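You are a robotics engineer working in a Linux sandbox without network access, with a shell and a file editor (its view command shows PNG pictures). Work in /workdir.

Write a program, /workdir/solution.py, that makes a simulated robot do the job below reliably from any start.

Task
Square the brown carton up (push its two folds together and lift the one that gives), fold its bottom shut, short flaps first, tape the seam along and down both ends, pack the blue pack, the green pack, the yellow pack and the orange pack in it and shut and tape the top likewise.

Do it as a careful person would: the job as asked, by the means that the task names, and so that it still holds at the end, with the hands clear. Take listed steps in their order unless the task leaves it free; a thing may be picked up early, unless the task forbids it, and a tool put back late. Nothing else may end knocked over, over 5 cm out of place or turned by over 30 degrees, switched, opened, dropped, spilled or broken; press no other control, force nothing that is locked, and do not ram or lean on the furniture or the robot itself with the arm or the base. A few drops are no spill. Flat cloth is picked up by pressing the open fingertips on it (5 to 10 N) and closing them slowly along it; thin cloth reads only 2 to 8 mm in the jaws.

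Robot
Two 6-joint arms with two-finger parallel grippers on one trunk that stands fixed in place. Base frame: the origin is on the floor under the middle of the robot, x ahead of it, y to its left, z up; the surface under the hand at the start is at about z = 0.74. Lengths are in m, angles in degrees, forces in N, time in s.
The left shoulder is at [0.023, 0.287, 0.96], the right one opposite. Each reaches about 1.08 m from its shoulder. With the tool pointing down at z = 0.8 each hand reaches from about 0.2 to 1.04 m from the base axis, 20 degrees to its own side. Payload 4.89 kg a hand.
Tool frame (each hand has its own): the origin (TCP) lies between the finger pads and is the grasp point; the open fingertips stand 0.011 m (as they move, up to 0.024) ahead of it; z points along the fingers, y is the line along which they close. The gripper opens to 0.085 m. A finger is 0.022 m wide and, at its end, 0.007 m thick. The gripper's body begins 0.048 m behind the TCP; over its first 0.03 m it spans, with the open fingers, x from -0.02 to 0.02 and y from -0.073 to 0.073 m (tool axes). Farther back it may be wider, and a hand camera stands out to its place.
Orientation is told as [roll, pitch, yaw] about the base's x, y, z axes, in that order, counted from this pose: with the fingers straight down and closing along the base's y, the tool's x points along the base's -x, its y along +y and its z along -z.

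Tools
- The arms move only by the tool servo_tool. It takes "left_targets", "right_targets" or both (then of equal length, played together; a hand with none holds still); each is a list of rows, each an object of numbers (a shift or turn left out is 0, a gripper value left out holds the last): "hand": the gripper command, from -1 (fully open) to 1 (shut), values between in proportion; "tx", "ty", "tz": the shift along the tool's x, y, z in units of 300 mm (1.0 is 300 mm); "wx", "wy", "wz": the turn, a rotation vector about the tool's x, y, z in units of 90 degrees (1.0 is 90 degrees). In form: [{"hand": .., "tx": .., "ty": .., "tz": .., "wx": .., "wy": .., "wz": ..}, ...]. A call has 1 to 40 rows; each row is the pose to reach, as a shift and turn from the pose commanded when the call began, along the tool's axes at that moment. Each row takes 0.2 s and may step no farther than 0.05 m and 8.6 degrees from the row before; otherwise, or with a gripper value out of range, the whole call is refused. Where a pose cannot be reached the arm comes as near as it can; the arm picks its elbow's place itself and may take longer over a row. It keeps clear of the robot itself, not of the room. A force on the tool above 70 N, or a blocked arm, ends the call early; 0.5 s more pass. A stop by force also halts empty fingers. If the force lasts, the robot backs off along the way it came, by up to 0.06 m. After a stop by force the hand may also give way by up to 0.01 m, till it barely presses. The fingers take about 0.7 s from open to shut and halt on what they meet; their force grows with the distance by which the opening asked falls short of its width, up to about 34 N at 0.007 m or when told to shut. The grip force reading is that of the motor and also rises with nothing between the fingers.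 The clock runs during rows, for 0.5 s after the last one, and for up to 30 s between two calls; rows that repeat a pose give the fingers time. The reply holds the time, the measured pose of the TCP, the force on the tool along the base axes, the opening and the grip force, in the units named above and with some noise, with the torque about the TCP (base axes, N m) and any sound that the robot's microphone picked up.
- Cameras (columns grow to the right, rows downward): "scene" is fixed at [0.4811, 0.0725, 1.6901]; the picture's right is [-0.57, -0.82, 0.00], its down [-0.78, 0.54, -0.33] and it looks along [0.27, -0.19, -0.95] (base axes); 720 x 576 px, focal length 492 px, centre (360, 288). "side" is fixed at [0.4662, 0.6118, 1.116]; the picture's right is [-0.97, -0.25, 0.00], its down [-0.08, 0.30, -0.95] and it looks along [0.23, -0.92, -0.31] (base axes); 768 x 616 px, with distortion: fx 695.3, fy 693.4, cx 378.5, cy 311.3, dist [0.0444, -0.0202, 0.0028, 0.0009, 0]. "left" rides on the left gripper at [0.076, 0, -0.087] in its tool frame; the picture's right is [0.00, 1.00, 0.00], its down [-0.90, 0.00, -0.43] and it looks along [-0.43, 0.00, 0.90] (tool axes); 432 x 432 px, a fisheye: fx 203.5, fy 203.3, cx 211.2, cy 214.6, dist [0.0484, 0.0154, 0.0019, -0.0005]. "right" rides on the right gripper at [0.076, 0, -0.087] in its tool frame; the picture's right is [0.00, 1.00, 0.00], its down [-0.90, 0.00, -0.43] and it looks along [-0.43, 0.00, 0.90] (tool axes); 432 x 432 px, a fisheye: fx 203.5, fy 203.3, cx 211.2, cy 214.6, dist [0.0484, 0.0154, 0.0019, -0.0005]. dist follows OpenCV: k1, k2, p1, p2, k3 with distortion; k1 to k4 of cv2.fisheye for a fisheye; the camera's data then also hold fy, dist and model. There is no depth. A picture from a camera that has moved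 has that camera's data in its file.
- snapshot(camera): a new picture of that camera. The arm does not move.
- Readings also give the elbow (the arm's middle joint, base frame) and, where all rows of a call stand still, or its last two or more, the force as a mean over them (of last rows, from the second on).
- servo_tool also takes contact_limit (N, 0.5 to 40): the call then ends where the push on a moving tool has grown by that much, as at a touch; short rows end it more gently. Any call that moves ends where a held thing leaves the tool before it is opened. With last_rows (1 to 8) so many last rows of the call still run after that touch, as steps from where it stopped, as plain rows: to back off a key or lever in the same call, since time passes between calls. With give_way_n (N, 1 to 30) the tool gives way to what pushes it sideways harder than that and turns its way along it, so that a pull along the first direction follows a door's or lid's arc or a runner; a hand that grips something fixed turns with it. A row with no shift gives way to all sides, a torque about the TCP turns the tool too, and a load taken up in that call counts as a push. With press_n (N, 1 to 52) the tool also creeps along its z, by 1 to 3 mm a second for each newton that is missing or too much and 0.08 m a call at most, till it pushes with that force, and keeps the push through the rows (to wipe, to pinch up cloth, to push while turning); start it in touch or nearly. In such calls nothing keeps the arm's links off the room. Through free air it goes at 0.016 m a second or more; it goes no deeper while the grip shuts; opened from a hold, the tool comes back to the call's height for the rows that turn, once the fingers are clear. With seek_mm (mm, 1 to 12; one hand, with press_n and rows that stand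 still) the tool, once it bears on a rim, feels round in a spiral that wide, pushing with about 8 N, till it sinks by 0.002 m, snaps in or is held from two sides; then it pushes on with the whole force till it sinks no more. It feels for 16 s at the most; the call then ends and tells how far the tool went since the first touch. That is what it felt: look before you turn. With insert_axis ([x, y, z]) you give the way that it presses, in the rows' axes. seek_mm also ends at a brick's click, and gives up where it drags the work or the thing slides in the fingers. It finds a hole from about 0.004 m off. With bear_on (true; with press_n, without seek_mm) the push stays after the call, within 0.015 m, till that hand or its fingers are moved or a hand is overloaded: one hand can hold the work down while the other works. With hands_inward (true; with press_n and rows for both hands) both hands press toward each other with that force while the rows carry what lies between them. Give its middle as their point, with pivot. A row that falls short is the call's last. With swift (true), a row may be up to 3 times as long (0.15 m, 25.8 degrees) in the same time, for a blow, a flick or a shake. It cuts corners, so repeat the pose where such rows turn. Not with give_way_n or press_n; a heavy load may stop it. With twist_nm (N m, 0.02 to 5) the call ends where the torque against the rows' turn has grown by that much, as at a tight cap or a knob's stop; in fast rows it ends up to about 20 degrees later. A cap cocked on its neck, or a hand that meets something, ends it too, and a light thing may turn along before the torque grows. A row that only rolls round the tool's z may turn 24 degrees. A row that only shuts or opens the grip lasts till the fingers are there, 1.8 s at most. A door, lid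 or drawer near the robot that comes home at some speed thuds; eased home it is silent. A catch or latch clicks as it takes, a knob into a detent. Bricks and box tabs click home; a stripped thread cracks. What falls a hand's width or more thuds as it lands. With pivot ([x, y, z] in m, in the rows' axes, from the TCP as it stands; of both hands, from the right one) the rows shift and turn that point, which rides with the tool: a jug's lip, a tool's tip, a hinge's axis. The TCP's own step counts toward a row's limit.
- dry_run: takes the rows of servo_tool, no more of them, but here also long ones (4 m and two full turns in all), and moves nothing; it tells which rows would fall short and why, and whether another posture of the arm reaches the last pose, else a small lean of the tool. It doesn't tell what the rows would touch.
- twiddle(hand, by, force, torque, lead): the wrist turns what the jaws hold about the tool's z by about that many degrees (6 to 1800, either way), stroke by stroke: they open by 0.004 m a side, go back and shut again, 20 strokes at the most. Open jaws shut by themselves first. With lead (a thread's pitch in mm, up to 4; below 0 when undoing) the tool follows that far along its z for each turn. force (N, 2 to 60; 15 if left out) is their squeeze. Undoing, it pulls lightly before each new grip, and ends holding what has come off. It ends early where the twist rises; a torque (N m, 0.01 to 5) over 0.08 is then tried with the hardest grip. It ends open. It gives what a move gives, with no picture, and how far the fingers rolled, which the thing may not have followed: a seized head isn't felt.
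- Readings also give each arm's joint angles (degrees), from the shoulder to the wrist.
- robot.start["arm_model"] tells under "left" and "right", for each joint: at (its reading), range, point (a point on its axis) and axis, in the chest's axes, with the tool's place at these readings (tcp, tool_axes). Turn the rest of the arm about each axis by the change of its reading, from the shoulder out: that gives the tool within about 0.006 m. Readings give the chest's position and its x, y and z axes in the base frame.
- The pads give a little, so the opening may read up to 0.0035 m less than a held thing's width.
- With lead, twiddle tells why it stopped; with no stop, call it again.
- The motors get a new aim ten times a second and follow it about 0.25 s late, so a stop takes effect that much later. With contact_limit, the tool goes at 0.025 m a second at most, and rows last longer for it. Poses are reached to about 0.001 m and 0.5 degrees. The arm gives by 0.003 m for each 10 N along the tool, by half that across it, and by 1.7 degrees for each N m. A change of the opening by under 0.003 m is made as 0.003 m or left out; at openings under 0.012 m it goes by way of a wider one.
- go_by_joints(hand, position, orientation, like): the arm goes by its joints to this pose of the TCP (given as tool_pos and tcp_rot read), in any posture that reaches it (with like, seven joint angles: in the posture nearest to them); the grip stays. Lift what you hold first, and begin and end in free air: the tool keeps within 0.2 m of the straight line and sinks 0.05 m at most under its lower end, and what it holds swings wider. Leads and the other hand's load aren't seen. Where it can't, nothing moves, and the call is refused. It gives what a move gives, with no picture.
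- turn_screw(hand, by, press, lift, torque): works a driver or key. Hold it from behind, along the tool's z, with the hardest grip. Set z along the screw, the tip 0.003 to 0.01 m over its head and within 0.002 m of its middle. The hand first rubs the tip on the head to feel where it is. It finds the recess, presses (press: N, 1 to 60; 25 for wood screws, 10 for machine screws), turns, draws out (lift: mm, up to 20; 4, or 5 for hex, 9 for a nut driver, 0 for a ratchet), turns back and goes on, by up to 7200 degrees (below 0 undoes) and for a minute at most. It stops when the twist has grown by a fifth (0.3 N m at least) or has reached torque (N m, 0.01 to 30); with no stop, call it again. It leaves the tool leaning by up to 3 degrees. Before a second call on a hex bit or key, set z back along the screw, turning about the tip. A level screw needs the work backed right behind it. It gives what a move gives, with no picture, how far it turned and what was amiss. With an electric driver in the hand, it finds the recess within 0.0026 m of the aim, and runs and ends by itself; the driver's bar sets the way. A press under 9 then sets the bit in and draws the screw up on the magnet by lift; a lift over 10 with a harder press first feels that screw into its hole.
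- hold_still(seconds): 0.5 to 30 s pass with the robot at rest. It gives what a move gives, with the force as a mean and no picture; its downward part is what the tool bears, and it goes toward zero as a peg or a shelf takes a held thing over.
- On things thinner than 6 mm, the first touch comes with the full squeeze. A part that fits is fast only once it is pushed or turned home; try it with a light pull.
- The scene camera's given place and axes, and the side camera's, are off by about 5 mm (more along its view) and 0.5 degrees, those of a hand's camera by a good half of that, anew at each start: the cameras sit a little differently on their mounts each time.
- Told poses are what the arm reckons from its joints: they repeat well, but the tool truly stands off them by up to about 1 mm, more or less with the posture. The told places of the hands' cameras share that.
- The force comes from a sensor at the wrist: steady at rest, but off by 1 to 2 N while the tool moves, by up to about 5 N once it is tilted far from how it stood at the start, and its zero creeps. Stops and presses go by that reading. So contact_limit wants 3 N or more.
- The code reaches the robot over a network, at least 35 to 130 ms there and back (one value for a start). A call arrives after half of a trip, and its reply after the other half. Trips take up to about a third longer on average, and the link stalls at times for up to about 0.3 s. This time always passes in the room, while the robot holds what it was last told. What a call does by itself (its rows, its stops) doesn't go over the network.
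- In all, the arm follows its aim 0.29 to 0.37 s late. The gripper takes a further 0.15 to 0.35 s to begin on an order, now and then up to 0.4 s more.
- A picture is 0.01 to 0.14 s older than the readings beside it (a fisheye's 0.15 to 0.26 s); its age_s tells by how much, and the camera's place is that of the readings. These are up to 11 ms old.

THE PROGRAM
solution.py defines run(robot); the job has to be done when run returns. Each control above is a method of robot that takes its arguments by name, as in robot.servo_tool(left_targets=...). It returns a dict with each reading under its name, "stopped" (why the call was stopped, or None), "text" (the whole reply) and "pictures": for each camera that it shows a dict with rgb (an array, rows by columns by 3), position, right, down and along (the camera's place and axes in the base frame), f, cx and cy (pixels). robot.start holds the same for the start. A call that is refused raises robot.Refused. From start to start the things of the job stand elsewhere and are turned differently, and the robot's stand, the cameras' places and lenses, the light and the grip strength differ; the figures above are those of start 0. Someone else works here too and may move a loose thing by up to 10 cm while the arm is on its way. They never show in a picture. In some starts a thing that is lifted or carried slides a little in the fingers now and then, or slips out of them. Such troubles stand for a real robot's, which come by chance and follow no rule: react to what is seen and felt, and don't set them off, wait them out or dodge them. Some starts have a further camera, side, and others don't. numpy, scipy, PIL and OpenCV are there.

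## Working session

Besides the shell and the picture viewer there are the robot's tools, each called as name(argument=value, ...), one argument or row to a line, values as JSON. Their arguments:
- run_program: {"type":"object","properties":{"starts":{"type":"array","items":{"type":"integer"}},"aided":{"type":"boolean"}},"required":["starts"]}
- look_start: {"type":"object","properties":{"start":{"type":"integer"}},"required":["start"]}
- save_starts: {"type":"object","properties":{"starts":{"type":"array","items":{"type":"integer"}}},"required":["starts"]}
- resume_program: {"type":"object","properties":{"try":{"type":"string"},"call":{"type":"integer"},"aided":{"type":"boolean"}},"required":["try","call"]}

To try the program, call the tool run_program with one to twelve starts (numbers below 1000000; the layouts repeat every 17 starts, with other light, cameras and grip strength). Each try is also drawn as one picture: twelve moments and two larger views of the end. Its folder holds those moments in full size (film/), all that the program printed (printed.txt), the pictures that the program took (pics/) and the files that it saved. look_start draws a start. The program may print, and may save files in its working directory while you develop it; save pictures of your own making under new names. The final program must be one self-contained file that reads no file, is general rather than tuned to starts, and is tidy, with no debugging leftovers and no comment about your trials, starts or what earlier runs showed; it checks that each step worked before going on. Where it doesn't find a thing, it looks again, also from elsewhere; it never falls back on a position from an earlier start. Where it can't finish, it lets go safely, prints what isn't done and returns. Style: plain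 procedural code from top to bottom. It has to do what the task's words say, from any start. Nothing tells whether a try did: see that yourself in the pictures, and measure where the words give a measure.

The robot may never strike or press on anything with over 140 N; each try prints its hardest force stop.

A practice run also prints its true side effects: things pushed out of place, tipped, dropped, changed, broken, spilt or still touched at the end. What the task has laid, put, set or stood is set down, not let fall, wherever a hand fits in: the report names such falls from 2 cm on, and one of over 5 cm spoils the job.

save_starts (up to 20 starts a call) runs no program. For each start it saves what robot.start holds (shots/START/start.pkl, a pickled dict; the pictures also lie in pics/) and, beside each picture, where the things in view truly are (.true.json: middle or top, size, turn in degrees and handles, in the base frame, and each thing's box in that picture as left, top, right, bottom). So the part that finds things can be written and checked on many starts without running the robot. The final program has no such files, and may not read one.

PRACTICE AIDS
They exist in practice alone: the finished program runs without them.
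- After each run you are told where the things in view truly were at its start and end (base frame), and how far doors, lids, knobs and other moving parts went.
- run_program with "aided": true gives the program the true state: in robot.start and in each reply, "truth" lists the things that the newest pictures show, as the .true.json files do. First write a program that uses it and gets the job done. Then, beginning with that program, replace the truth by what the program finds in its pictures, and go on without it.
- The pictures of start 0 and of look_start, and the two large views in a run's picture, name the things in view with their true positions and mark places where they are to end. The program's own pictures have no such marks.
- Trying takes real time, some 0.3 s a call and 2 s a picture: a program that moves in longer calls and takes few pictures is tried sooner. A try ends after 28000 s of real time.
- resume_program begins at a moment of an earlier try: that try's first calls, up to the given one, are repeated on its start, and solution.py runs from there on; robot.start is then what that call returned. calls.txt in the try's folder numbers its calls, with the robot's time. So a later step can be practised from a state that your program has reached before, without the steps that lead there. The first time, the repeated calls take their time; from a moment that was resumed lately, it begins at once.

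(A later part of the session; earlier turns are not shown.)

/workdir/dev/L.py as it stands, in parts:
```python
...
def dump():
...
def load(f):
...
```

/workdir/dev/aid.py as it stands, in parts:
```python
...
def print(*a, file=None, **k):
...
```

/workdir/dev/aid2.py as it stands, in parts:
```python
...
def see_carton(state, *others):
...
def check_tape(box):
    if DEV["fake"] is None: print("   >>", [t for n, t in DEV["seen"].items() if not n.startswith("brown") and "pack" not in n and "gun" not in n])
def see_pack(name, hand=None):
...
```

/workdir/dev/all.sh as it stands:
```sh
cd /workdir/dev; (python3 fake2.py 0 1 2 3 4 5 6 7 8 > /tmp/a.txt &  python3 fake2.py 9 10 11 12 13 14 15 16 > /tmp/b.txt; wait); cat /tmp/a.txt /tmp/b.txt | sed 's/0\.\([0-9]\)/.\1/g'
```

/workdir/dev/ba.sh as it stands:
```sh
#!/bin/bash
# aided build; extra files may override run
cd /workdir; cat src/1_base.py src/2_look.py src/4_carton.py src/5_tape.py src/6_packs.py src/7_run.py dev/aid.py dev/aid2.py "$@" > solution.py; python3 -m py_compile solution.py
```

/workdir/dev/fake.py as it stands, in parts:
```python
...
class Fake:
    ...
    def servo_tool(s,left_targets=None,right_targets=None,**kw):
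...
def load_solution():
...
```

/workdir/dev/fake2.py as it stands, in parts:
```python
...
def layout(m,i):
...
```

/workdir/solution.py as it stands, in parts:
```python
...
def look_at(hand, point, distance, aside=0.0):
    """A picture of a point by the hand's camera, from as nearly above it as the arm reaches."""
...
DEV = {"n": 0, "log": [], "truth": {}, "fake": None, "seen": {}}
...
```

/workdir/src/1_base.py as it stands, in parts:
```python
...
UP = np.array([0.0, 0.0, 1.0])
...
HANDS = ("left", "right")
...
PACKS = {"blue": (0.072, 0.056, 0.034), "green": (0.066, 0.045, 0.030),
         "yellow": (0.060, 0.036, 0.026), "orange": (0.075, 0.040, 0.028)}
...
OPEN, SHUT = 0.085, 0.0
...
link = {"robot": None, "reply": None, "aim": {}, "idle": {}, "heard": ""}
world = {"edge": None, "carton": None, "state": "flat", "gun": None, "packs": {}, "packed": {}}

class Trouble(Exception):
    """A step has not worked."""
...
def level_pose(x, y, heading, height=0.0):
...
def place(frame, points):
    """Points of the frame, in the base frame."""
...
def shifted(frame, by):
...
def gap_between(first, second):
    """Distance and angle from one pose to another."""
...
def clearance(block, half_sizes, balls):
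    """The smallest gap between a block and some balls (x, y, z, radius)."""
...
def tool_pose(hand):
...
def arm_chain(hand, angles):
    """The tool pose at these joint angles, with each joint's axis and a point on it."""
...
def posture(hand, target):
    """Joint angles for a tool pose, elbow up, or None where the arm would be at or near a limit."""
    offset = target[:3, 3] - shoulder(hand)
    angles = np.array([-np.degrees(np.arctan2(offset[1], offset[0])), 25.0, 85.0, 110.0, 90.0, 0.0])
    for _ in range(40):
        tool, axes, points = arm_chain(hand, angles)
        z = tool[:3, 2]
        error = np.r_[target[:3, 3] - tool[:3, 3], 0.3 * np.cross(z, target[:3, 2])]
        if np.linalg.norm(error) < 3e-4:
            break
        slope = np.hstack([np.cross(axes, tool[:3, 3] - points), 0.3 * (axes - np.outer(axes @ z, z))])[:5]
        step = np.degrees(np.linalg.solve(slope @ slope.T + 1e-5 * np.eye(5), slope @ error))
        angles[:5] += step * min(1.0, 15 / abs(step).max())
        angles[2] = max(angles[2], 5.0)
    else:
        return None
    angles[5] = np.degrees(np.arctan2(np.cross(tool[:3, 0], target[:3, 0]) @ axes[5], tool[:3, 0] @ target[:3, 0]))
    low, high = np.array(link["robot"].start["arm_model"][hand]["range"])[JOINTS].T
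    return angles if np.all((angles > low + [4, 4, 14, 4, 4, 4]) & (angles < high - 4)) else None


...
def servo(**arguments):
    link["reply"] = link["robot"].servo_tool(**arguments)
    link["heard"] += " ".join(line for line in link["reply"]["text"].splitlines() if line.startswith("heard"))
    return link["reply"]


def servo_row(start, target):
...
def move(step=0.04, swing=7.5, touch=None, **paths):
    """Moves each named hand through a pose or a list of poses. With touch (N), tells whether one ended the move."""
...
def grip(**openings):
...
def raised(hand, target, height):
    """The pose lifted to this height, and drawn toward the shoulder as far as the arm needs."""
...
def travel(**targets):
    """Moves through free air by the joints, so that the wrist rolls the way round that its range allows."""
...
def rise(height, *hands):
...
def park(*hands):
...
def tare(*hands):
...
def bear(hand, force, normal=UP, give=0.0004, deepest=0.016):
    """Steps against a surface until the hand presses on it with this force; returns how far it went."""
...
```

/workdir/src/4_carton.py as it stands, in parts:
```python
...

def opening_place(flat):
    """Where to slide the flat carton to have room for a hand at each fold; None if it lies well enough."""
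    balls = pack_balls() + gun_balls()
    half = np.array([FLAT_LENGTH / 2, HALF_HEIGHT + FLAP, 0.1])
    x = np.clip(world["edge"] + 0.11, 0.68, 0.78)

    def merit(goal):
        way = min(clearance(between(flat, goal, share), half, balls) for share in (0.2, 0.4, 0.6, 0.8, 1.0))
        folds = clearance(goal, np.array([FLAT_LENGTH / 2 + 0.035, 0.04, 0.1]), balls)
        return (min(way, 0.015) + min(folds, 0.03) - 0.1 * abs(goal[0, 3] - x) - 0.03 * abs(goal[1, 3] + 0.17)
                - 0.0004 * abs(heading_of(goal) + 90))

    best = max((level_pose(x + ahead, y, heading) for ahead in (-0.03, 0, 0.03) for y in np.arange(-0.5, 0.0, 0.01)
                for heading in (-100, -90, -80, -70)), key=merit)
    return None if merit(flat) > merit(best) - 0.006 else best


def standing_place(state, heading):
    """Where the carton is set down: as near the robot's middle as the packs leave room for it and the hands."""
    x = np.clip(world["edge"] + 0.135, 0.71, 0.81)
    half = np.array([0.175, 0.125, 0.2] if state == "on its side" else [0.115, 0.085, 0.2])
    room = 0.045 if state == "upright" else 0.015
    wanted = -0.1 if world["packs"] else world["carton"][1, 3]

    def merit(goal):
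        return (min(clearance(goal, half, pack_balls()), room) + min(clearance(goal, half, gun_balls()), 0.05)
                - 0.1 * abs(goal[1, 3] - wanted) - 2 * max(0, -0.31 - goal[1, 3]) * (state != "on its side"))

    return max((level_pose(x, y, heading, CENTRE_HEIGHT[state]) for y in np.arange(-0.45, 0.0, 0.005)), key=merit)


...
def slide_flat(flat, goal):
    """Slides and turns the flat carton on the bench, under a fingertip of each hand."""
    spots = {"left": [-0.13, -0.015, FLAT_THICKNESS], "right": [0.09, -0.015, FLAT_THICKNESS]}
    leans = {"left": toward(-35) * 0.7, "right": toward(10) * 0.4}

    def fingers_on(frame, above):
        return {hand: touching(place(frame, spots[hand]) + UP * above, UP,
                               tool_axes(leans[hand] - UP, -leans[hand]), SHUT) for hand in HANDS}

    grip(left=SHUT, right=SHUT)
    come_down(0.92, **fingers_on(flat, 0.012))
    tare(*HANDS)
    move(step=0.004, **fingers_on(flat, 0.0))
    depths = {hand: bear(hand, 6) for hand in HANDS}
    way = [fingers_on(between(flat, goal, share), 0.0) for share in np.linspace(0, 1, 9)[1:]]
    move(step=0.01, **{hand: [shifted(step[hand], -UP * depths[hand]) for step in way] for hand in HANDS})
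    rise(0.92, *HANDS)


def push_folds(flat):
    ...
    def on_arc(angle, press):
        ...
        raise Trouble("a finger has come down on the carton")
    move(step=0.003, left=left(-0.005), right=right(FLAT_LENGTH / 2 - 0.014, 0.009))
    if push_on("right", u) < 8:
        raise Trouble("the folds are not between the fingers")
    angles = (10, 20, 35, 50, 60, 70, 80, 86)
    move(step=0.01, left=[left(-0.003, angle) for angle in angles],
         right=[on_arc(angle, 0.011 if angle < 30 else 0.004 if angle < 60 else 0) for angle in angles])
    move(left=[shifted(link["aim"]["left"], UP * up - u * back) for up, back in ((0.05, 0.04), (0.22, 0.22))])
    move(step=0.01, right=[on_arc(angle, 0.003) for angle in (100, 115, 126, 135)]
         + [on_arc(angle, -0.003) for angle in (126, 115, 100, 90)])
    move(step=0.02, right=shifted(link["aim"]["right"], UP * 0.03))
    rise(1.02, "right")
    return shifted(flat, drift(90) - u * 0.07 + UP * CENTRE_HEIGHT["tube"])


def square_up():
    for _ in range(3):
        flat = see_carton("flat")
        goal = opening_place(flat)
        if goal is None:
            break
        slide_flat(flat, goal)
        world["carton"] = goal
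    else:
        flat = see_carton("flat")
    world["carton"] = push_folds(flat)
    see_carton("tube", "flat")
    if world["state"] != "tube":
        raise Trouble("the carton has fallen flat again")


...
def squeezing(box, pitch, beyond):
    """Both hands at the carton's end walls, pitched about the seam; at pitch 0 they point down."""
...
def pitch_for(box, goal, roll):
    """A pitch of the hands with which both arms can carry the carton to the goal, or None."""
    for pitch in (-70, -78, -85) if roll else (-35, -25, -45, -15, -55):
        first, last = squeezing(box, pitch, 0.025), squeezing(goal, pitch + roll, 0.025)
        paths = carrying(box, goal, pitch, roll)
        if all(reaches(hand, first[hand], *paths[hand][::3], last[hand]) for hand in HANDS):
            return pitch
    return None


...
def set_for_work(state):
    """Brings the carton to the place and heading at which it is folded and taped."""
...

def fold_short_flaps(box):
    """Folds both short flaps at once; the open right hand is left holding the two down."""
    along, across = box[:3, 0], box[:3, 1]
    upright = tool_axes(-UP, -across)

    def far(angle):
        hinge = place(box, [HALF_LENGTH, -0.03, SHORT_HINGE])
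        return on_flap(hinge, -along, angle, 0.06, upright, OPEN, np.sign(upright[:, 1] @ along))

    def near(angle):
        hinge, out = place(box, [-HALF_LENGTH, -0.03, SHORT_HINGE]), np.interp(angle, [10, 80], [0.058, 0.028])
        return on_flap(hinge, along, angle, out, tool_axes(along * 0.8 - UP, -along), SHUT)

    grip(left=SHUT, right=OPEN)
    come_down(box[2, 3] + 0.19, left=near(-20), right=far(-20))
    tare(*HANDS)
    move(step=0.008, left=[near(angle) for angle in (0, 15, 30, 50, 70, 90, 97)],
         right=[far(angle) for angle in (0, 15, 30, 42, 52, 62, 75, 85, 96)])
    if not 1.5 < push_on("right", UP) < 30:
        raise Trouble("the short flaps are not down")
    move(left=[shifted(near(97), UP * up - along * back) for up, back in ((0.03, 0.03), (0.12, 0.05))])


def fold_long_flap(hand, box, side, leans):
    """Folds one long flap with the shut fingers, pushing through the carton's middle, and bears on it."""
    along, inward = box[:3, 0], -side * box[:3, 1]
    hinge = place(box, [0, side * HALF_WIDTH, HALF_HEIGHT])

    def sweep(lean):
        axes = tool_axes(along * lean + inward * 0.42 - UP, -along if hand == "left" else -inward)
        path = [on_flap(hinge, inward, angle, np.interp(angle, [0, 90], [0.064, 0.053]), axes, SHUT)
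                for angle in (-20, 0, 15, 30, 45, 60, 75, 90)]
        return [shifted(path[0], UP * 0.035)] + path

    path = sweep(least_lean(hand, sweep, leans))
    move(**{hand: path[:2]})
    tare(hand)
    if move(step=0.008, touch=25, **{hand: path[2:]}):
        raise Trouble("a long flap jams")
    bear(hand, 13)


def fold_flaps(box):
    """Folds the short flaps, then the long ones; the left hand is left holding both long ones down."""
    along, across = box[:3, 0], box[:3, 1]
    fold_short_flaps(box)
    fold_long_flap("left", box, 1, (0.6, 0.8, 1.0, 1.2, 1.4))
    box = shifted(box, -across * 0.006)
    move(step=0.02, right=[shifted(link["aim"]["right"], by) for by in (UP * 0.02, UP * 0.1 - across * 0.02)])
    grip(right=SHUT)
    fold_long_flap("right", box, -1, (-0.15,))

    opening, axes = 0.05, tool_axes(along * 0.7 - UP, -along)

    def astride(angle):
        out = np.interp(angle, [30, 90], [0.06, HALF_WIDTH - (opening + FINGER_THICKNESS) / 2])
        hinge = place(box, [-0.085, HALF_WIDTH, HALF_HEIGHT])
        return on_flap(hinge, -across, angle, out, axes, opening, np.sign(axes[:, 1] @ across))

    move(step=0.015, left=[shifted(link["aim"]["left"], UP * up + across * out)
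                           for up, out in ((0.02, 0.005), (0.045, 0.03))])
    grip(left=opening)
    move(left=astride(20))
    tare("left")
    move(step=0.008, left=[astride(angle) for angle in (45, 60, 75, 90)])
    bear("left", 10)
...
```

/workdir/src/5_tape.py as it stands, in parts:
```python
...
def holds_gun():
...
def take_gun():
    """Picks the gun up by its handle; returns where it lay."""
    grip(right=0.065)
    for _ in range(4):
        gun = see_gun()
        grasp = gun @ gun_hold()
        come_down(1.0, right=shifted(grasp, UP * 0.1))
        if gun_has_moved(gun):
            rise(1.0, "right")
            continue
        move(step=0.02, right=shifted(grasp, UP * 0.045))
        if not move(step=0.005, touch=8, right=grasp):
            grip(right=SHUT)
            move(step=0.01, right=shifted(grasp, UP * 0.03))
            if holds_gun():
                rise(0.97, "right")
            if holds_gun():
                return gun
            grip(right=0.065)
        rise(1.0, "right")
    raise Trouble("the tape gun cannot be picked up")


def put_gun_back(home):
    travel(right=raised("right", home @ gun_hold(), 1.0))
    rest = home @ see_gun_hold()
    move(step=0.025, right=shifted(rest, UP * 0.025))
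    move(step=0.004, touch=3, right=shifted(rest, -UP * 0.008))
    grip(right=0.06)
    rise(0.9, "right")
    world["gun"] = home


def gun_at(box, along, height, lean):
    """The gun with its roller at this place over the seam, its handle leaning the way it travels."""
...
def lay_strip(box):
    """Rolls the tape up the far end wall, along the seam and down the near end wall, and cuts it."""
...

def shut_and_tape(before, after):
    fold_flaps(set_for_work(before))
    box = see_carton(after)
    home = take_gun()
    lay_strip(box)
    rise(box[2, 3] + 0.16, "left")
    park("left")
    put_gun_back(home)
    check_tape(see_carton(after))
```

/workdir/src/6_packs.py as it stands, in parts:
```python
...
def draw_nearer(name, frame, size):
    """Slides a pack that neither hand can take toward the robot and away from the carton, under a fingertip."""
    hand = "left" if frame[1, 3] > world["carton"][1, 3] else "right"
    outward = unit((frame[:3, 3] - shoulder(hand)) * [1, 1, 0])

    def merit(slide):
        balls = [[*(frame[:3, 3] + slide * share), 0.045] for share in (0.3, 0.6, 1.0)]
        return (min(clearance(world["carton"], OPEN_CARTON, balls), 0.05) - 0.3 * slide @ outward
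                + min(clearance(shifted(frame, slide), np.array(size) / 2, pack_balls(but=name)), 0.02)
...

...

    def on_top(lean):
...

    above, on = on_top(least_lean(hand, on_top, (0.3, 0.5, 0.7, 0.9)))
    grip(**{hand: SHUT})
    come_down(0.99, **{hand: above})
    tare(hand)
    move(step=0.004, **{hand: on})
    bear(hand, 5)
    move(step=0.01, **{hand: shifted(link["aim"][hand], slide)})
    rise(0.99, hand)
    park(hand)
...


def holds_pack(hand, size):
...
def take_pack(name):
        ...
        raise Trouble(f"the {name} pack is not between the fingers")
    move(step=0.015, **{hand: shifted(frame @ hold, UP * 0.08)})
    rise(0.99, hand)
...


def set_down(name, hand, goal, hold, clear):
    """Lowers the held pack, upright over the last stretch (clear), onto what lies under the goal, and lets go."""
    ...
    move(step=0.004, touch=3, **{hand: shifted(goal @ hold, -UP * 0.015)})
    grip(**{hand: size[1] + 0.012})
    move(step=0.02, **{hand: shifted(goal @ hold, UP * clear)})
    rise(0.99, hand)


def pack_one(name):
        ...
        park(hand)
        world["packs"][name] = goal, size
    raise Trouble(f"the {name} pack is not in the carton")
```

View /workdir/dev/v.png

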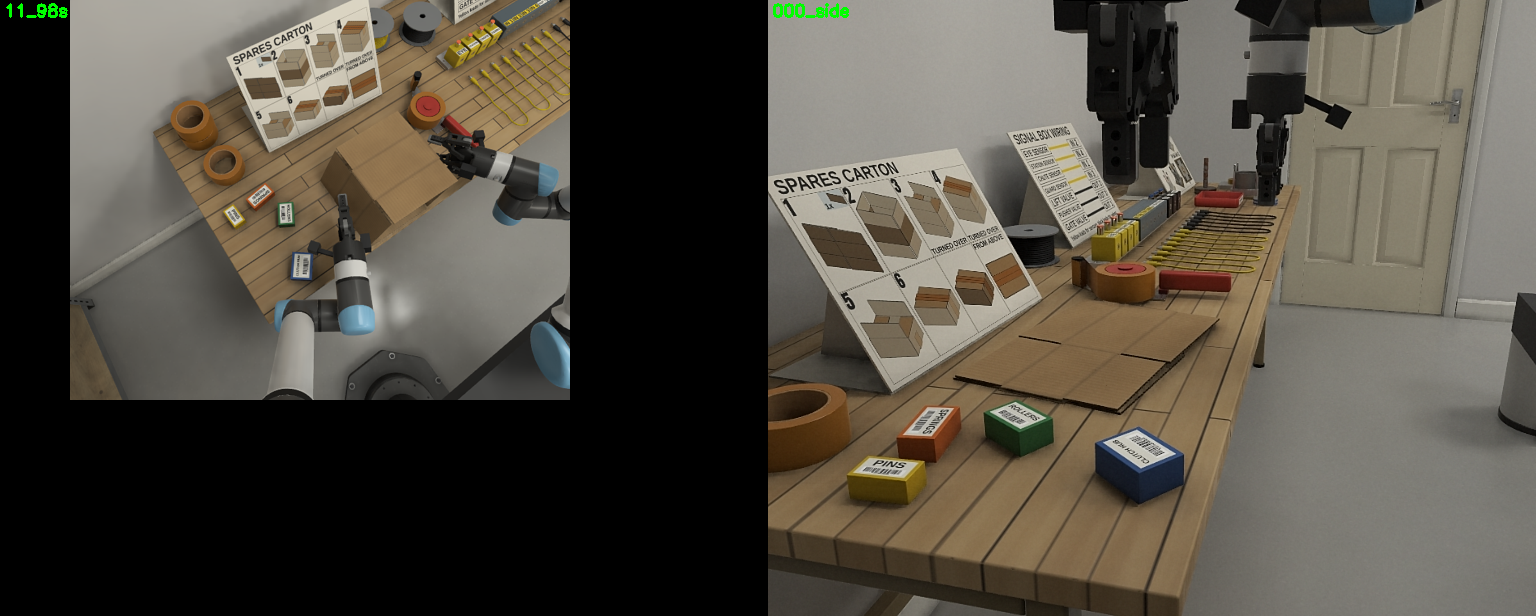

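```bash
cd /workdir/dev; python3 - <<'E'
from fake2 import *
m=load_solution(); f=Fake(pickle.load(open('/workdir/shots/0/start.pkl','rb'))); m.link.update(robot=f,reply=f.start); m.world.update(layout(m,0))
box=m.level_pose(.6835,-.2897,-90.4,.0785)
for hd in(-45,-60): print(hd,m.pitch_for(box,m.standing_place('standing',hd),90))
for p in(-78,-85):
    T=m.squeezing(box,p,.027)['left']; T[:3,3]=[.6699,-.136,.8685]; q=m.posture('left',T); print(p,m.arm_chain('left',q)[2][3:5])
E
```

```text
-45 -78
-60 -70
-78 [[ 0.5214  0.102   0.8137]
 [ 0.4507 -0.0034  0.8138]]
-85 [[ 0.5267  0.096   0.7871]
 [ 0.4556 -0.0092  0.7872]]
```

```bash
cd /workdir/src; python3 - <<'E'
s=open('1_base.py').read()
s=s.replace('''    low, high = np.array(link''','''    wrists = [[*point, 0.06] for point in points[3:5]]
    if clearance(level_pose(world["edge"] + 1, 0, 0, -1), np.array([1, 9, 1]), wrists) < 0:
        return None
    low, high = np.array(link''')
s=s.replace('or None where the arm would be at or near a limit."""','or None if the arm would be near a limit or the bench."""')
s=s.replace('"edge": None','"edge": 0.0')
open('1_base.py','w').write(s)
s=open('4_carton.py').read()
s=s.replace('''    x = np.clip(world["edge"] + 0.11, 0.68, 0.78)
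''','''    x = lying_depth()
''')
s=s.replace('''def opening_place(flat):''','''def lying_depth():
    """The x of a lying carton: at the bench's front, so that wrists below the bench's top have room."""
    return max(world["edge"] + 0.065, 0.6)


def opening_place(flat):''')
s=s.replace("- 0.1 * abs(goal[0, 3] - x)","- 0.4 * abs(goal[0, 3] - x)")
s=s.replace("level_pose(x + ahead, y, heading) for ahead in (-0.03, 0, 0.03) for y in np.arange(-0.5, 0.0, 0.01)\n                for heading in (-100, -90, -80, -70))","level_pose(x, y, heading) for y in np.arange(-0.5, 0.0, 0.01) for heading in (-100, -90, -80)),\n              ")
s=s.replace('''    x = np.clip(world["edge"] + 0.135, 0.71, 0.81)
''','''    x = lying_depth() if state in ("tube", "on its side") else max(world["edge"] + 0.115, 0.71)
''')
s=s.replace("(-70, -78, -85) if roll","(-70, -62, -78, -85) if roll")
s=s.replace("(100, 115, 126, 135)]\n         + [on_arc(angle, -0.003) for angle in (126, 115, 100, 90)])","(100, 115, 130, 141)])\n    move(step=0.01, right=[on_arc(angle, -0.003) for angle in (130, 115, 100, 90)])")
s=s.replace('''    way = [fingers_on(between''','''    way = [fingers_on(between''')
s=s.replace("bear(hand, 6) for hand","bear(hand, 8) for hand")
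open('4_carton.py','w').write(s)
E
cd ..; dev/ba.sh; bash dev/all.sh
```

```text
  File "solution.py", line 385
    , key=merit)
    ^
SyntaxError: invalid syntax
Traceback (most recent call last):
  File "/workdir/dev/fake2.py", line 39, in <module>
    for i in (map(int,sys.argv[1:]) if sys.argv[1:] else range(17)): one(i)
                                                                     ~~~^^^
  File "/workdir/dev/fake2.py", line 14, in one
    m=load_solution(); st=pickle.load(open(f'/workdir/shots/{i}/start.pkl','rb')); f=Fake(st,verbose=False)
  File "/workdir/dev/fake.py", line 46, in load_solution
    sp=importlib.util.spec_from_file_location('solution','/workdir/solution.py'); m=importlib.util.module_from_spec(sp); sp.loader.exec_module(m); return m
                                                                                                                         ~~~~~~~~~~~~~~~~~~~~~^^^
  File "/workdir/solution.py", line 385
    , key=merit)
    ^
SyntaxError: invalid syntax
Traceback (most recent call last):
  File "/workdir/dev/fake2.py", line 39, in <module>
    for i in (map(int,sys.argv[1:]) if sys.argv[1:] else range(17)): one(i)
                                                                     ~~~^^^
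  File "/workdir/dev/fake2.py", line 14, in one
    m=load_solution(); st=pickle.load(open(f'/workdir/shots/{i}/start.pkl','rb')); f=Fake(st,verbose=False)
  File "/workdir/dev/fake.py", line 46, in load_solution
    sp=importlib.util.spec_from_file_location('solution','/workdir/solution.py'); m=importlib.util.module_from_spec(sp); sp.loader.exec_module(m); return m
                                                                                                                         ~~~~~~~~~~~~~~~~~~~~~^^^
  File "/workdir/solution.py", line 385
    , key=merit)
    ^
SyntaxError: invalid syntax
```

```bash
cd /workdir/src; python3 - <<'E'
s=open('4_carton.py').read()
s=s.replace("-80)),\n              , key=merit)","-80)),\n               key=merit)")
open('4_carton.py','w').write(s)
E
cd ..; dev/ba.sh && bash dev/all.sh | cut -c1-250
```

```text
0 t=522 n=218 slide(.61 -.27 -90) c-78/90(.71 -.15 -45) c-35/0(.71 -.19 -85) c-70/90(.61 -.23 -90) c-78/90(.71 -.20 -45) bR gR yR oR
1 t=570 n=241 slide(.70 -.25 -90) c-78/90(.75 -.16 -60) c-35/0(.75 -.15 -45) c-35/0(.75 -.13 -85) c-70/90(.70 -.19 -90) c-85/90(.75 -.18 -45) bR gR yL>(.70 .03 161) yR oR
2 t=523 n=218 slide(.62 -.21 -90) c-78/90(.71 -.11 -45) c-35/0(.71 -.10 -85) c-70/90(.62 -.15 -90) c-78/90(.71 -.14 -45) bL gL yL oR
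3 t=524 n=218 slide(.68 -.14 -90) c-85/90(.72 -.10 -45) c-35/0(.72 -.10 -85) c-70/90(.68 -.13 -90) c-85/90(.72 -.10 -45) bL gL yL oL
4 t=661 n=280 slide(.71 -.21 -90) c-78/90(.76 -.10 -60) c-35/0(.76 -.11 -45) c-35/0(.76 -.10 -85) c-70/90(.71 -.15 -90) c-78/90(.76 -.12 -60) c-35/0(.76 -.14 -45) bR gL>(.70 .07 -31) gR yL>(.70 .07 -68) yR oL>(.70 .07 13) oR
5 t=541 n=226 slide(.66 -.20 -90) c-70/90(.71 -.10 -60) c-35/0(.71 -.10 -45) c-35/0(.71 -.13 -85) c-70/90(.66 -.19 -90) c-78/90(.71 -.11 -45) bL gL yL oL
6 t=536 n=218 slide(.67 -.24 -90) c-85/90(.72 -.10 -45) c-35/0(.72 -.11 -85) c-70/90(.67 -.16 -90) c-78/90(.72 -.14 -45) bR gL yL oR
7 t=679 n=286 slide(.76 -.24 -90) c-78/90(.81 -.17 -75) c-35/0(.81 -.13 -45) c-35/0(.81 -.16 -85) c-70/90(.76 -.22 -90) c-70/90(.81 -.20 -75) c-35/0(.81 -.18 -45) bR gL>(.76 .03 45) gR yL>(.76 .03 -76) yR oL>(.76 .03 -66) oR
8 t=543 n=226 slide(.62 -.17 -90) c-70/90(.71 -.10 -60) c-35/0(.71 -.10 -45) c-35/0(.71 -.10 -85) c-70/90(.62 -.13 -90) c-78/90(.71 -.10 -45) bL gL yL oL
9 t=550 n=233 slide(.60 -.22 -90) c-78/90(.71 -.14 -45) c-35/0(.71 -.15 -85) c-70/90(.60 -.20 -90) c-78/90(.71 -.18 -45) bR gL yR oL>(.57 -.29 98) oR
10 t=561 n=234 slide(.76 -.39 -90) c-78/90(.81 -.28 -75) c-25/0(.81 -.30 -45) c-25/0(.81 -.28 -85) c-78/90(.76 -.34 -90) c-78/90(.81 -.31 -75) c-25/0(.81 -.31 -45) bR gR yR oR
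11 t=520 n=218 slide(.61 -.32 -90) c-78/90(.71 -.20 -45) c-35/0(.71 -.22 -85) c-70/90(.61 -.27 -90) c-78/90(.71 -.24 -45) bR gR yR oR
12 t=518 n=218 slide(.61 -.35 -90) c-78/90(.71 -.23 -45) c-35/0(.71 -.24 -85) c-70/90(.61 -.29 -90) c-78/90(.71 -.27 -45) bR gR yR oR
13 t=542 n=226 slide(.62 -.17 -90) c-70/90(.71 -.10 -60) c-35/0(.71 -.10 -45) c-35/0(.71 -.10 -85) c-70/90(.62 -.13 -90) c-78/90(.71 -.12 -45) bL gL yL oL
14 t=542 n=226 slide(.65 -.17 -90) c-70/90(.71 -.10 -60) c-35/0(.71 -.10 -45) c-35/0(.71 -.10 -85) c-70/90(.65 -.11 -90) c-78/90(.71 -.10 -45) bL gL yL oL
15 t=547 n=233 slide(.66 -.31 -90) c-78/90(.71 -.21 -45) c-35/0(.71 -.18 -85) c-70/90(.66 -.25 -90) c-78/90(.71 -.24 -45) bR gR yR oL>(.66 -.01 162) oR
16 t=549 n=233 slide(.67 -.23 -90) c-85/90(.72 -.12 -45) c-35/0(.72 -.11 -85) c-70/90(.67 -.17 -90) c-78/90(.72 -.16 -45) bR gL yL>(.67 -.37 -42) yR oR
```

run_program(
  starts=[0],
  aided=true,
)

```text
start 0: the program crashed; ended at 422 s after 209 calls; force stops 0; side effects: none; picture: runs/025_start0/film.png
truly, at the start (base frame, m): brown carton middle [0.782, -0.224, 0.742], turned -101.0 degrees; blue pack middle [0.623, 0.027, 0.757], turned -38.0 degrees; brown carton inside top [0.741, -0.217, 0.818], turned -101.0 degrees; green pack middle [0.771, -0.018, 0.755], turned 150.0 degrees; yellow pack middle [0.85, 0.106, 0.753], turned -177.0 degrees; orange pack middle [0.859, 0.014, 0.754], turned 99.0 degrees; brown carton back bottom flap middle [0.67, -0.356, 0.751], turned to 0.0 degrees (shut 90.0, open 0.0); brown carton right bottom flap middle [0.668, -0.386, 0.744], turned to -0.0 degrees (shut 90.0, open 0.0); brown carton back wall middle [0.755, -0.372, 0.751], turned to 178.0 degrees (shut 90.0,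 open 0.0); brown carton front bottom flap middle [0.698, -0.208, 0.742], turned to 0.0 degrees (shut 90.0, open 0.0); brown carton left bottom flap middle [0.707, -0.179, 0.748], turned to 0.0 degrees (shut 90.0, open 0.0); brown carton left wall middle [0.788, -0.195, 0.748], turned to 2.0 degrees (shut 90.0, open 0.0); brown carton back top flap middle [0.839, -0.388, 0.751], turned to 0.0 degrees (shut 90.0, open 0.0); red tape gun middle [0.768, -0.574, 0.769], turned 5.0 degrees; brown carton front top flap middle [0.867, -0.24, 0.742], turned to 0.0 degrees (shut 90.0, open 0.0); brown carton left top flap middle [0.869, -0.21, 0.748], turned to 0.0 degrees (shut 90.0, open 0.0)
truly, at the end (base frame, m): brown carton middle [0.763, -0.145, 0.79], turned -45.0 degrees; blue pack middle [0.675, -0.165, 0.764], turned 136.0 degrees; brown carton inside top [0.709, -0.2, 0.748], turned -45.0 degrees; green pack middle [0.821, -0.083, 0.755], turned 145.0 degrees; yellow pack middle [0.85, 0.106, 0.753], turned -177.0 degrees; orange pack middle [0.859, 0.014, 0.754], turned 99.0 degrees; brown carton front bottom flap middle [0.736, -0.172, 0.742], turned to 90.1 degrees (shut 90.0, open 0.0); brown carton front top flap middle [0.763, -0.146, 0.876], turned to 0.8 degrees (shut 90.0, open 0.0); brown carton left bottom flap middle [0.662, -0.152, 0.745], turned to 89.7 degrees (shut 90.0, open 0.0); brown carton left wall middle [0.635, -0.126, 0.79], turned to 88.4 degrees (shut 90.0, open 0.0); brown carton left top flap middle [0.635, -0.126, 0.872], turned to 0.0 degrees (shut 90.0, open 0.0); brown carton back bottom flap middle [0.684, -0.23, 0.742], turned to 90.1 degrees (shut 90.0, open 0.0); brown carton right bottom flap middle [0.758, -0.25, 0.745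], turned to 89.8 degrees (shut 90.0, open 0.0); parcel tape roll middle [1.001, 0.05, 0.764], turned 0.0 degrees; brown carton right wall middle [0.785, -0.277, 0.79], turned to 88.4 degrees (shut 90.0, open 0.0); brown carton back wall middle [0.657, -0.257, 0.79], turned to 91.6 degrees (shut 90.0, open 0.0)
truly, parts that move: brown carton back bottom flap turns from 90 (shut) to 0 (open) degrees: 0 at the start, 0 to 90.4 on the way, 90.1 at the end; brown carton right bottom flap turns from 90 (shut) to 0 (open) degrees: -0 at the start, -0 to 93 on the way, 89.8 at the end; brown carton back wall turns from 90 (shut) to 0 (open) degrees: 178 at the start, 44.9 to 178 on the way, 91.6 at the end; brown carton front bottom flap turns from 90 (shut) to 0 (open) degrees: 0 at the start, 0 to 90.3 on the way, 90.1 at the end; brown carton left bottom flap turns from 90 (shut) to 0 (open) degrees: 0 at the start, 0 to 93.5 on the way, 89.7 at the end; brown carton left wall turns from 90 (shut) to 0 (open) degrees: 2 at the start, 2 to 135.1 on the way, 88.4 at the end; brown carton back top flap turns from 90 (shut) to 0 (open) degrees: 0 at the start, -0.6 to 1 on the way, 0.9 at the end; brown carton front top flap turns from 90 (shut) to 0 (open) degrees: 0 at the start, 0 to 6.4 on the way, 0.8 at the end
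0.602, -0.928, 0.742], [0.79, -0.935, 0.746]], 'top_z': 0.746}, {'name': 'black cable reel', 'centre': [1.081, -0.77, 0.775], 'size': [0.13, 0.124, 0.07], 'yaw': 0.0, 'tilt': 0, 'foot_top_z': [0.74, 0.81]}, {'name': 'yellow cable reel', 'centre': [1.151, -0.62, 0.775], 'size': [0.13, 0.124, 0.07], 'yaw': 0.0, 'tilt': 0, 'foot_top_z': [0.74, 0.81]}, {'name': 'carton leaflet', 'centre': [1.053, -0.3, 0.873], 'size': [0.42, 0.193, 0.265], 'yaw': -94.0, 'tilt': 0, 'foot_top_z': [0.74, 1.005]}]
   >> carton bottom up [ 0.7059 -0.1611  0.8641] -44.5 err [0.     0.     0.0001] 0.0 {'backB': 90.2, 'frontB': 90.2, 'rightB': 89.9, 'leftB': 89.9, 'right wall': 88.3, 'backT': 1.0, 'frontT': 1.0}
   >> carton bottom up [ 0.7096 -0.1942  0.8641] -84.7 err [-0.0004  0.0008  0.0001] 0.3 {'leftB': 89.9, 'frontB': 90.2, 'backB': 90.2, 'rightB': 89.9, 'right wall': 88.3, 'frontT': 1.0, 'backT': 1.0}
   >> carton on its side [ 0.6094 -0.2347  0.8186] -89.4 err [0.0004 0.0003 0.0001] 0.6 {'leftB': 89.8, 'frontB': 90.1, 'backB': 90.1, 'rightB': 89.8, 'right wall': 88.3}
   >> carton on its side [ 0.6094 -0.2347  0.8186] -89.4 err [0.     0.     0.0001] 0.0 {'leftB': 89.8, 'frontB': 90.1, 'backB': 90.1, 'rightB': 89.8, 'right wall': 88.3}
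   >> carton upright [ 0.7102 -0.2012  0.7901] -44.4 err [ 0.0002 -0.0012 -0.0014] 0.6 {'leftB': 89.8, 'frontB': 90.1, 'backB': 90.1, 'right wall': 88.4}
   >> carton upright [ 0.7102 -0.2012  0.7901] -44.4 err [ 0.      0.     -0.0014] 0.0 {'leftB': 89.8, 'frontB': 90.1, 'backB': 90.1, 'right wall': 88.4}
   >> blue [0.623 0.027 0.757] -38.0 [0. 0. 0.] 0
   >> blue [0.623 0.027 0.757] -38.0 [0. 0. 0.] 0
   >> pack in hand [ 0.0022  0.0007 -0.001 ] 0
   >> packed (array([-0.0505,  0.0012, -0.0275]), 136.0, 0)
   >> green [ 0.771 -0.018  0.755] 150.0 [0. 0. 0.] 0
   >> green [ 0.771 -0.018  0.755] 150.0 [0. 0. 0.] 0
Traceback (most recent call last):
  File "solution.py", line 941, in run
    step(*arguments)
    ~~~~^^^^^^^^^^^^
  File "solution.py", line 910, in pack_one
    hand, side, hold, relay = take_pack(name)
                              ~~~~~~~~~^^^^^^
  File "solution.py", line 883, in take_pack
    raise Trouble(f"the {name} pack is not between the fingers")
<run_path>.Trouble: the green pack is not between the fingers
```

```bash
cd /workdir; cat > dev/mv.py <<'E'
import sys,re
# mv.py run from to [skip-regex]
import glob
d=sorted(glob.glob('/workdir/runs/%s*'%sys.argv[1]))[0]; a,b=int(sys.argv[2]),int(sys.argv[3]); skip=sys.argv[4] if len(sys.argv)>4 else r'grip:|rise:|travel:'
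n=0; prev={}
for l in open(d+'/moves.txt'):
    m=re.match(r'(\d+) t(\d+) (.*?) \| l (\[.*?\]) F(\[.*?\]) g(\S+) r (\[.*?\]) F(\[.*?\]) g(\S+)(.*)',l)
    if m:
        n=int(m[1]); o=[]
        for h,(p,F,g) in(('l',m.group(4,5,6)),('r',m.group(7,8,9))):
            p=eval(p);F=eval(F)
            if h not in prev or max(abs(x-y) for x,y in zip(p,prev[h][0]))>.0006 or max(abs(x-y) for x,y in zip(F,prev[h][1]))>1.2: o.append('%s %d,%d,%d F%.0f,%.0f,%.0f'%(h,*[round(x*1000) for x in p],*F))
            prev[h]=p,F
        if a<=n<=b and (not re.search(skip,m[3]) or m[10].strip()): print(n,re.sub(r':\d+','',m[3]).split()[0],*o,m[10].strip().replace('heard: ','').replace('stopped in ','')[:70])
    elif a<=n<=b: print(l.rstrip()[:200].replace('0.','.'))
E
python3 dev/mv.py 025 5 140
```

```text
   >> gun [ .768 -.574  .769] 5.0 .544
   >> carton flat [ .7677 -.2976  .74  ] -101.0 err [. . .] .0 {}
12 come_down l 765,-160,790 F-1,-1,-0 r 726,-385,790 F0,0,-0 
13 slide_flat l 765,-160,778 F-0,-2,-0 r 726,-386,778 F0,0,0 
14 bear l 766,-160,775 F-0,-2,1 
15 bear l 766,-160,775 F-1,-1,6 
16 bear l 766,-160,775 F-1,-1,7 
17 bear r 726,-386,778 F-0,0,6 
18 bear r 726,-386,778 F-1,1,8 
19 slide_flat l 582,-133,775 F2,-2,6 r 587,-363,778 F4,0,9 
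   >> carton flat [ .6274 -.27    .74  ] -92.0 err [.0184 .     .    ] -2.0 {}
26 come_down l 606,-132,790 F-0,-2,1 r 600,-361,790 F0,0,0 
27 slide_flat l 606,-132,778 F-1,-1,-0 r 600,-360,778 F0,0,1 
28 bear l 606,-132,775 F0,-2,2 r 600,-360,779 F0,1,2 
29 bear l 606,-132,775 F-1,-2,6 
30 bear l 606,-132,774 F-1,-2,7 
31 bear l 606,-132,774 F-2,-1,10 
32 bear r 600,-360,778 F1,0,7 
33 bear 
34 slide_flat l 585,-132,774 F4,-0,8 r 586,-361,779 F4,-0,7 
   >> carton flat [ .612 -.27   .74 ] -9.0 err [ .003 -.     .   ] .0 {}
41 come_down l 604,-67,795 F-0,-0,-1 r 612,-473,793 F-0,0,-0 
42 push_folds l 604,-67,766 F0,-1,-1 r 612,-472,762 F0,-0,0 
43 push_folds l 605,-75,766 F-1,26,4 r 612,-456,763 F-0,-28,-0 
44 push_folds l 605,-133,767 F-0,4,-2 r 612,-370,911 F1,-2,4 
45 push_folds l 604,86,988 F-1,-2,-1 r 612,-370,910 F1,-0,3 
46 push_folds l 604,85,989 F-0,-2,-2 r 614,-245,864 F-2,-17,40 
47 push_folds l 604,85,988 F-0,-2,-2 r 611,-359,912 F2,2,0 
48 push_folds r 612,-359,942 F2,2,-1 
   >> carton tube [ .614  -.2544  .8174] -89.6 err [ .002   .0056 -.0011] .4 {'right wall': 78.7}
   >> carton tube [ .614  -.2544  .8174] -89.6 err [ .      .     -.0011] .0 {'right wall': 78.7}
57 carry l 603,-105,821 F-2,-3,1 r 605,-403,821 F3,-0,-1 
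58 carry l 604,-127,821 F-1,9,1 r 604,-382,821 F4,-12,-0 
59 carry l 623,-64,886 F-10,8,-2 r 802,-244,888 F9,-10,-1 
60 carry l 606,-48,875 F-0,-2,-1 r 818,-259,875 F-0,-1,-0 
61 carry l 593,-35,1054 F-0,-2,-1 r 757,-286,1054 F-1,-1,-0 
   >> carton standing [ .7098 -.1545  .8641] -44.4 err [-.0002  .0005  .0001] .6 {'right wall': 89.3}
   >> carton standing [ .7098 -.1545  .8641] -44.4 err [.     .     .0001] .0 {'right wall': 89.3}
69 come_down l 580,-69,977 F-0,-2,-1 r 751,-237,973 F0,-0,0 
70 fold_short_flaps l 623,-113,934 F1,-3,2 r 691,-178,917 F1,-2,5 
71 fold_short_flaps l 587,-76,1052 F-1,-2,-1 
72 fold_long_flap l 782,-65,988 F-0,-1,-1 
73 fold_long_flap l 724,-124,944 F0,1,5 
74 bear l 724,-124,941 F0,-0,5 
75 bear l 724,-124,939 F0,-0,5 
76 bear l 724,-124,938 F-0,0,7 
77 bear l 724,-124,938 F-0,1,9 
78 bear 
79 fold_flaps r 675,-191,1015 F0,-0,-1 
81 fold_long_flap r 624,-247,989 F-0,-1,-0 
82 fold_long_flap r 686,-185,944 F-0,-0,6 
83 bear r 686,-185,941 F-1,-0,5 
84 bear r 686,-185,939 F-2,-1,8 
85 bear r 686,-185,939 F-1,1,11 
86 bear r 686,-185,939 F-3,-0,13 
87 fold_flaps l 745,-102,975 F-0,-1,-2 r 686,-184,939 F-2,1,13 
89 fold_flaps l 661,-66,987 F-1,-2,-1 
90 fold_flaps l 637,-92,939 F-0,-2,3 
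91 bear l 637,-92,937 F-0,-2,4 
92 bear l 637,-92,937 F-1,-3,8 
93 bear 
95 bear l 637,-92,936 F-2,-1,15 
   >> carton bottom up [ .7048 -.1608  .8641] -44.7 err [-.0007 -.002   .0001] -.3 {'leftB': 9.0, 'frontB': 9.3, 'backB': 9.3, 'rightB': 9.0, 'frontT': 1.6, 'right wall': 88.4}
   >> gun [ .768 -.574  .769] 5.0
103 come_down r 706,-595,872 F2,1,-1 
105 take_gun r 706,-594,816 F2,0,-0 
106 take_gun r 706,-594,772 F2,0,-1 
108 take_gun r 705,-595,801 F2,0,-5 
   >> gun centre in nominal gun frame [-.001   .0006  .0001] -1.0 90
112 roll r 827,-287,1071 F1,-1,-4 
   >> gun centre in nominal gun frame [-.0009  .0005  .0003] 131.0 90
114 roll r 824,-283,1066 F1,-1,-5 
115 roll r 809,-269,1066 F3,-3,-4 
116 bear r 807,-267,1066 F4,-4,-5 
117 bear r 806,-266,1067 F4,-5,-5 
118 bear r 805,-265,1066 F5,-4,-5 
119 roll l 637,-92,936 F-2,-1,14 r 728,-190,1129 F2,-0,0 rip, rip, rip
120 roll r 677,-138,1125 F2,-0,2 rip, rip
121 lay_strip l 622,-77,969 F0,-1,-1 
123 lay_strip l 711,-70,952 F-1,-1,-2 
124 lay_strip l 711,-70,940 F-0,-1,-2 
125 bear l 710,-69,938 F-1,-1,2 
126 bear l 710,-69,937 F-2,-1,8 
127 bear l 710,-69,937 F-3,-1,11 
128 roll r 534,3,1081 F3,0,-2 rip, rip, rip
129 roll r 508,28,998 F0,4,-5 rip, rip
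130 roll r 523,13,1018 F0,4,-6 
131 roll r 533,3,1029 F0,3,-6 
132 roll r 542,-5,1038 F-2,5,-6 snap
133 roll r 518,19,1044 F2,0,-6 
134 lay_strip r 509,27,1136 F2,0,-5 
   >> gun centre in nominal gun frame [ .0001  .0015 -.0011] 4.0 1
139 put_gun_back r 704,-595,798 F2,0,-5 
140 put_gun_back r 704,-596,773 F2,0,-3 row 9 (right hand): the force on the tool changed by as much as was as
```

```bash
cd /workdir/src; python3 - <<'E'
s=open('1_base.py').read()
s=s.replace('''    link["reply"] = link["robot"].servo_tool(**arguments)
''','''    try:
        link["reply"] = link["robot"].servo_tool(**arguments)
    except link["robot"].Refused as refusal:
        raise Trouble(f"a move was refused: {refusal}") from refusal
''')
s=s.replace('''world = {"edge": 0.0, "carton": None, "state": "flat", "gun": None, "packs": {}, "packed": {}}''',
'''world = {"edge": 0.0, "carton": None, "state": "flat", "short flaps in": False,
         "gun": None, "gun home": None, "packs": {}, "packed": {}, "held": None}''')
open('1_base.py','w').write(s)

s=open('4_carton.py').read()
s=s.replace("np.linspace(0, 1, 9)[1:]]","np.linspace(0, 1.1, 9)[1:]]").replace('''    way = [fingers_on(between''','''    # The fingertips creep on the board, so they go a little farther than the carton has to.
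    way = [fingers_on(between''').replace("(100, 115, 130, 141)","(100, 115, 130, 140)")
s=s.replace('''    fold_short_flaps(box)
    fold_long_flap("left", box, 1, (0.6, 0.8, 1.0, 1.2, 1.4))
    box = shifted(box, -across * 0.006)
    move(step=0.02, right=[shifted(link["aim"]["right"], by) for by in (UP * 0.02, UP * 0.1 - across * 0.02)])
''','''    holding = not world["short flaps in"]
    if holding:
        fold_short_flaps(box)
    fold_long_flap("left", box, 1, (0.6, 0.8, 1.0, 1.2, 1.4))
    world["short flaps in"] = True
    if holding:
        box = shifted(box, -across * 0.006)
        move(step=0.02, right=[shifted(link["aim"]["right"], by) for by in (UP * 0.02, UP * 0.1 - across * 0.02)])
''')
s=s.replace('''    grip(right=SHUT)
    fold_long_flap("right"''','''    fold_long_flap("right"''')
s=s.replace('''    move(**{hand: path[:2]})
    tare(hand)''','''    grip(**{hand: SHUT})
    if gap_between(link["aim"][hand], path[0])[0] > 0.3:
        travel(**{hand: raised(hand, path[0], box[2, 3] + 0.19)})
    move(**{hand: path[:2]})
    tare(hand)''')
s=s.replace('''def square_up():
    for _ in range(3):
        flat = see_carton("flat")
''','''def square_up():
    for _ in range(3):
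        flat = see_carton("flat", "tube")
        if world["state"] == "tube":
            return
''')
open('4_carton.py','w').write(s)

s=open('5_tape.py').read()
s=s.replace('''    """Picks the gun up by its handle; returns where it lay."""''','''    """Picks the gun up by its handle, and notes where it belongs."""''')
s=s.replace('''            grip(right=SHUT)
            move(step=0.01, right=shifted(grasp, UP * 0.03))
            if holds_gun():
                rise(0.97, "right")
            if holds_gun():
                return gun
''','''            grip(right=SHUT)
            if holds_gun():
                world["held"] = "gun"
                world["gun home"] = gun if world["gun home"] is None else world["gun home"]
                move(step=0.01, right=shifted(grasp, UP * 0.03))
                rise(0.97, "right")
            if holds_gun():
                return
''')
s=s.replace('''def put_gun_back(home):
    travel(''','''def put_gun_back():
    home = world["gun home"]
    travel(''')
s=s.replace('''    move(step=0.025, right=shifted(rest, UP * 0.025))
    move(step=0.004, touch=3, right=shifted(rest, -UP * 0.008))
    grip(right=0.06)
    rise(0.9, "right")
    world["gun"] = home
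''','''    move(step=0.025, right=shifted(rest, UP * 0.025))
    if not holds_gun():
        raise Trouble("the tape gun has slipped out of the fingers")
    move(step=0.004, touch=3, right=shifted(rest, -UP * 0.008))
    grip(right=0.06)
    world.update({"gun": home, "gun home": None, "held": None})
    rise(1.0, "right")
''')
i=s.index('def shut_and_tape')
s=s[:i]+'''def shut_and_tape(before, after):
    fold_flaps(see_carton(after) if world["short flaps in"] else set_for_work(before))
    box = see_carton(after)
    take_gun()
    lay_strip(box)
    rise(box[2, 3] + 0.16, "left")
    park("left")
    put_gun_back()
    check_tape(see_carton(after))
    world["short flaps in"] = False


'''
open('5_tape.py','w').write(s)

s=open('6_packs.py').read()
s=s.replace('''    move(step=0.015, **{hand: shifted(frame @ hold, UP * 0.08)})''','''    world["held"] = name, hand, hold
    move(step=0.015, **{hand: shifted(frame @ hold, UP * 0.08)})''')
s=s.replace('''    grip(**{hand: size[1] + 0.012})
''','''    grip(**{hand: size[1] + 0.012})
    world["packs"][name], world["held"] = (goal, size), None
''').replace('''        world["packs"][name] = goal, size
    raise''','''    raise''')
open('6_packs.py','w').write(s)
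E
cat > 7_run.py <<'E'
# ---------------------------------------------------------------- the job

def withdraw(hand):
    """Backs a hand away from whatever it touches, and up."""
    here = link["aim"][hand] = tool_pose(hand)
    if here[2, 3] < 1.05:
        move(step=0.015, **{hand: shifted(here, UP * 0.01 - here[:3, 2] * 0.025)})
        move(step=0.02, **{hand: raised(hand, link["aim"][hand], 1.05)})


def let_go():
    """Puts back what a hand still holds, and parks both hands."""
    held, world["held"] = world["held"], None
    withdraw("left")
    if held == "gun" and holds_gun():
        park("left")
        link["aim"]["right"] = tool_pose("right")
        move(step=0.01, right=shifted(link["aim"]["right"], UP * 0.12))
        put_gun_back()
    withdraw("right")
    if held not in (None, "gun"):
        name, hand, hold = held
        if holds_pack(hand, world["packs"][name][1]):
            set_down(name, hand, world["packs"][name][0], hold, 0.09)
    park(*HANDS)


def attempt(title, step, *arguments):
    """Does a step, again if it has not worked; tells whether it is done."""
    for _ in range(5):
        try:
            step(*arguments)
            return True
        except Trouble as trouble:
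            print(f"Trying to {title}: {trouble}.")
        try:
            let_go()
        except Trouble as trouble:
            print(f"Drawing the hands back: {trouble}.")
    return False


def run(robot):
    link.update(robot=robot, reply=robot.start)
    steps = [("draw the hands back", let_go),
             ("find the things on the bench", survey),
             ("square the carton up", square_up),
             ("stand it bottom up", roll_over, "tube", "standing"),
             ("shut and tape its bottom", shut_and_tape, "standing", "bottom up"),
             ("lay it on its side", roll_over, "bottom up", "on its side"),
             ("stand it upright", roll_over, "on its side", "upright"),
             ("set it ready for packing", set_for_work, "upright"),
             *[(f"pack the {name} pack", pack_one, name) for name in PACKS],
             ("shut and tape its top", shut_and_tape, "upright", "closed"),
             ("take the hands clear", let_go)]
    for number, step in enumerate(steps):
        if not attempt(*step):
            print("Not done:", "; ".join(title for title, *_ in steps[number:]) + ".")
            return
    print("The carton is packed, shut and taped.")
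E
cd ..; python3 - <<'E'
s=open('dev/aid2.py').read()
s=s.replace('''    if DEV["fake"] is None: print("   >>", [t for n, t in DEV["seen"].items() if not n.startswith("brown") and "pack" not in n and "gun" not in n])''','''    look_at("right", place(box, [.11, 0, .03]), .22, 35)
    if DEV["fake"] is None: print("   >>", [t for n, t in DEV["seen"].items() if "tape" in n and "gun" not in n and "roll" not in n])''')
s+='''
_attempt = attempt
def attempt(title, *a):
    if DEV["fake"] is None: DEV.setdefault("marks", {})[title] = (DEV["n"], pickle.loads(pickle.dumps(world))); pickle.dump((DEV["marks"], link["robot"].start.get("arm_model")), open("marks.pkl", "wb")); print("== %d %s" % (DEV["n"], title))
    return _attempt(title, *a)
'''
s=s.replace('''    look_at("right", place(box, [.11, 0, .03]), .22, 35)\n''','')
open('dev/aid2.py','w').write(s)
E
cat > dev/res.py <<'E'
"""res.py RUN 'step title part' : appends a resume shim to solution.py, prints the call number"""
import sys,glob,pickle,base64
d=sorted(glob.glob('/workdir/runs/%s*'%sys.argv[1]))[0]; marks,am=pickle.load(open(d+'/marks.pkl','rb'))
t=[k for k in marks if sys.argv[2] in k][0]; n,w=marks[t]
blob=base64.b64encode(pickle.dumps((w,am))).decode()
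open('/workdir/solution.py','a').write('''
import base64
_run, _att = run, attempt
def attempt(title, *a):
    if title == %r: DEV["go"] = True
    return _att(title, *a) if DEV.get("go") else True
def run(robot):
    w, am = pickle.loads(base64.b64decode(%r)); world.update(w); DEV["n"] = %d
    robot.start.update({"arm_model": am, "chest position": [0, 0, .96], "chest axes": np.eye(3)})
    link.update(robot=robot); servo(left_targets=[{"tx": 0.}], right_targets=[{"tx": 0.}]); robot.start.update({k: v for k, v in link["reply"].items() if k != "pictures"})
    for h in HANDS: link["aim"][h] = tool_pose(h)
    _run(robot)
'''%(t,blob,n))
print(d.split('/')[-1],n)
E
dev/ba.sh; cd dev; python3 fake2.py 3 | cut -c1-200; cd ..
```

```text
The carton is packed, shut and taped.
3 t=524 n=218 slide(0.68 -0.14 -90) c-85/90(0.72 -0.10 -45) c-35/0(0.72 -0.10 -85) c-70/90(0.68 -0.13 -90) c-85/90(0.72 -0.10 -45) bL gL yL oL
```

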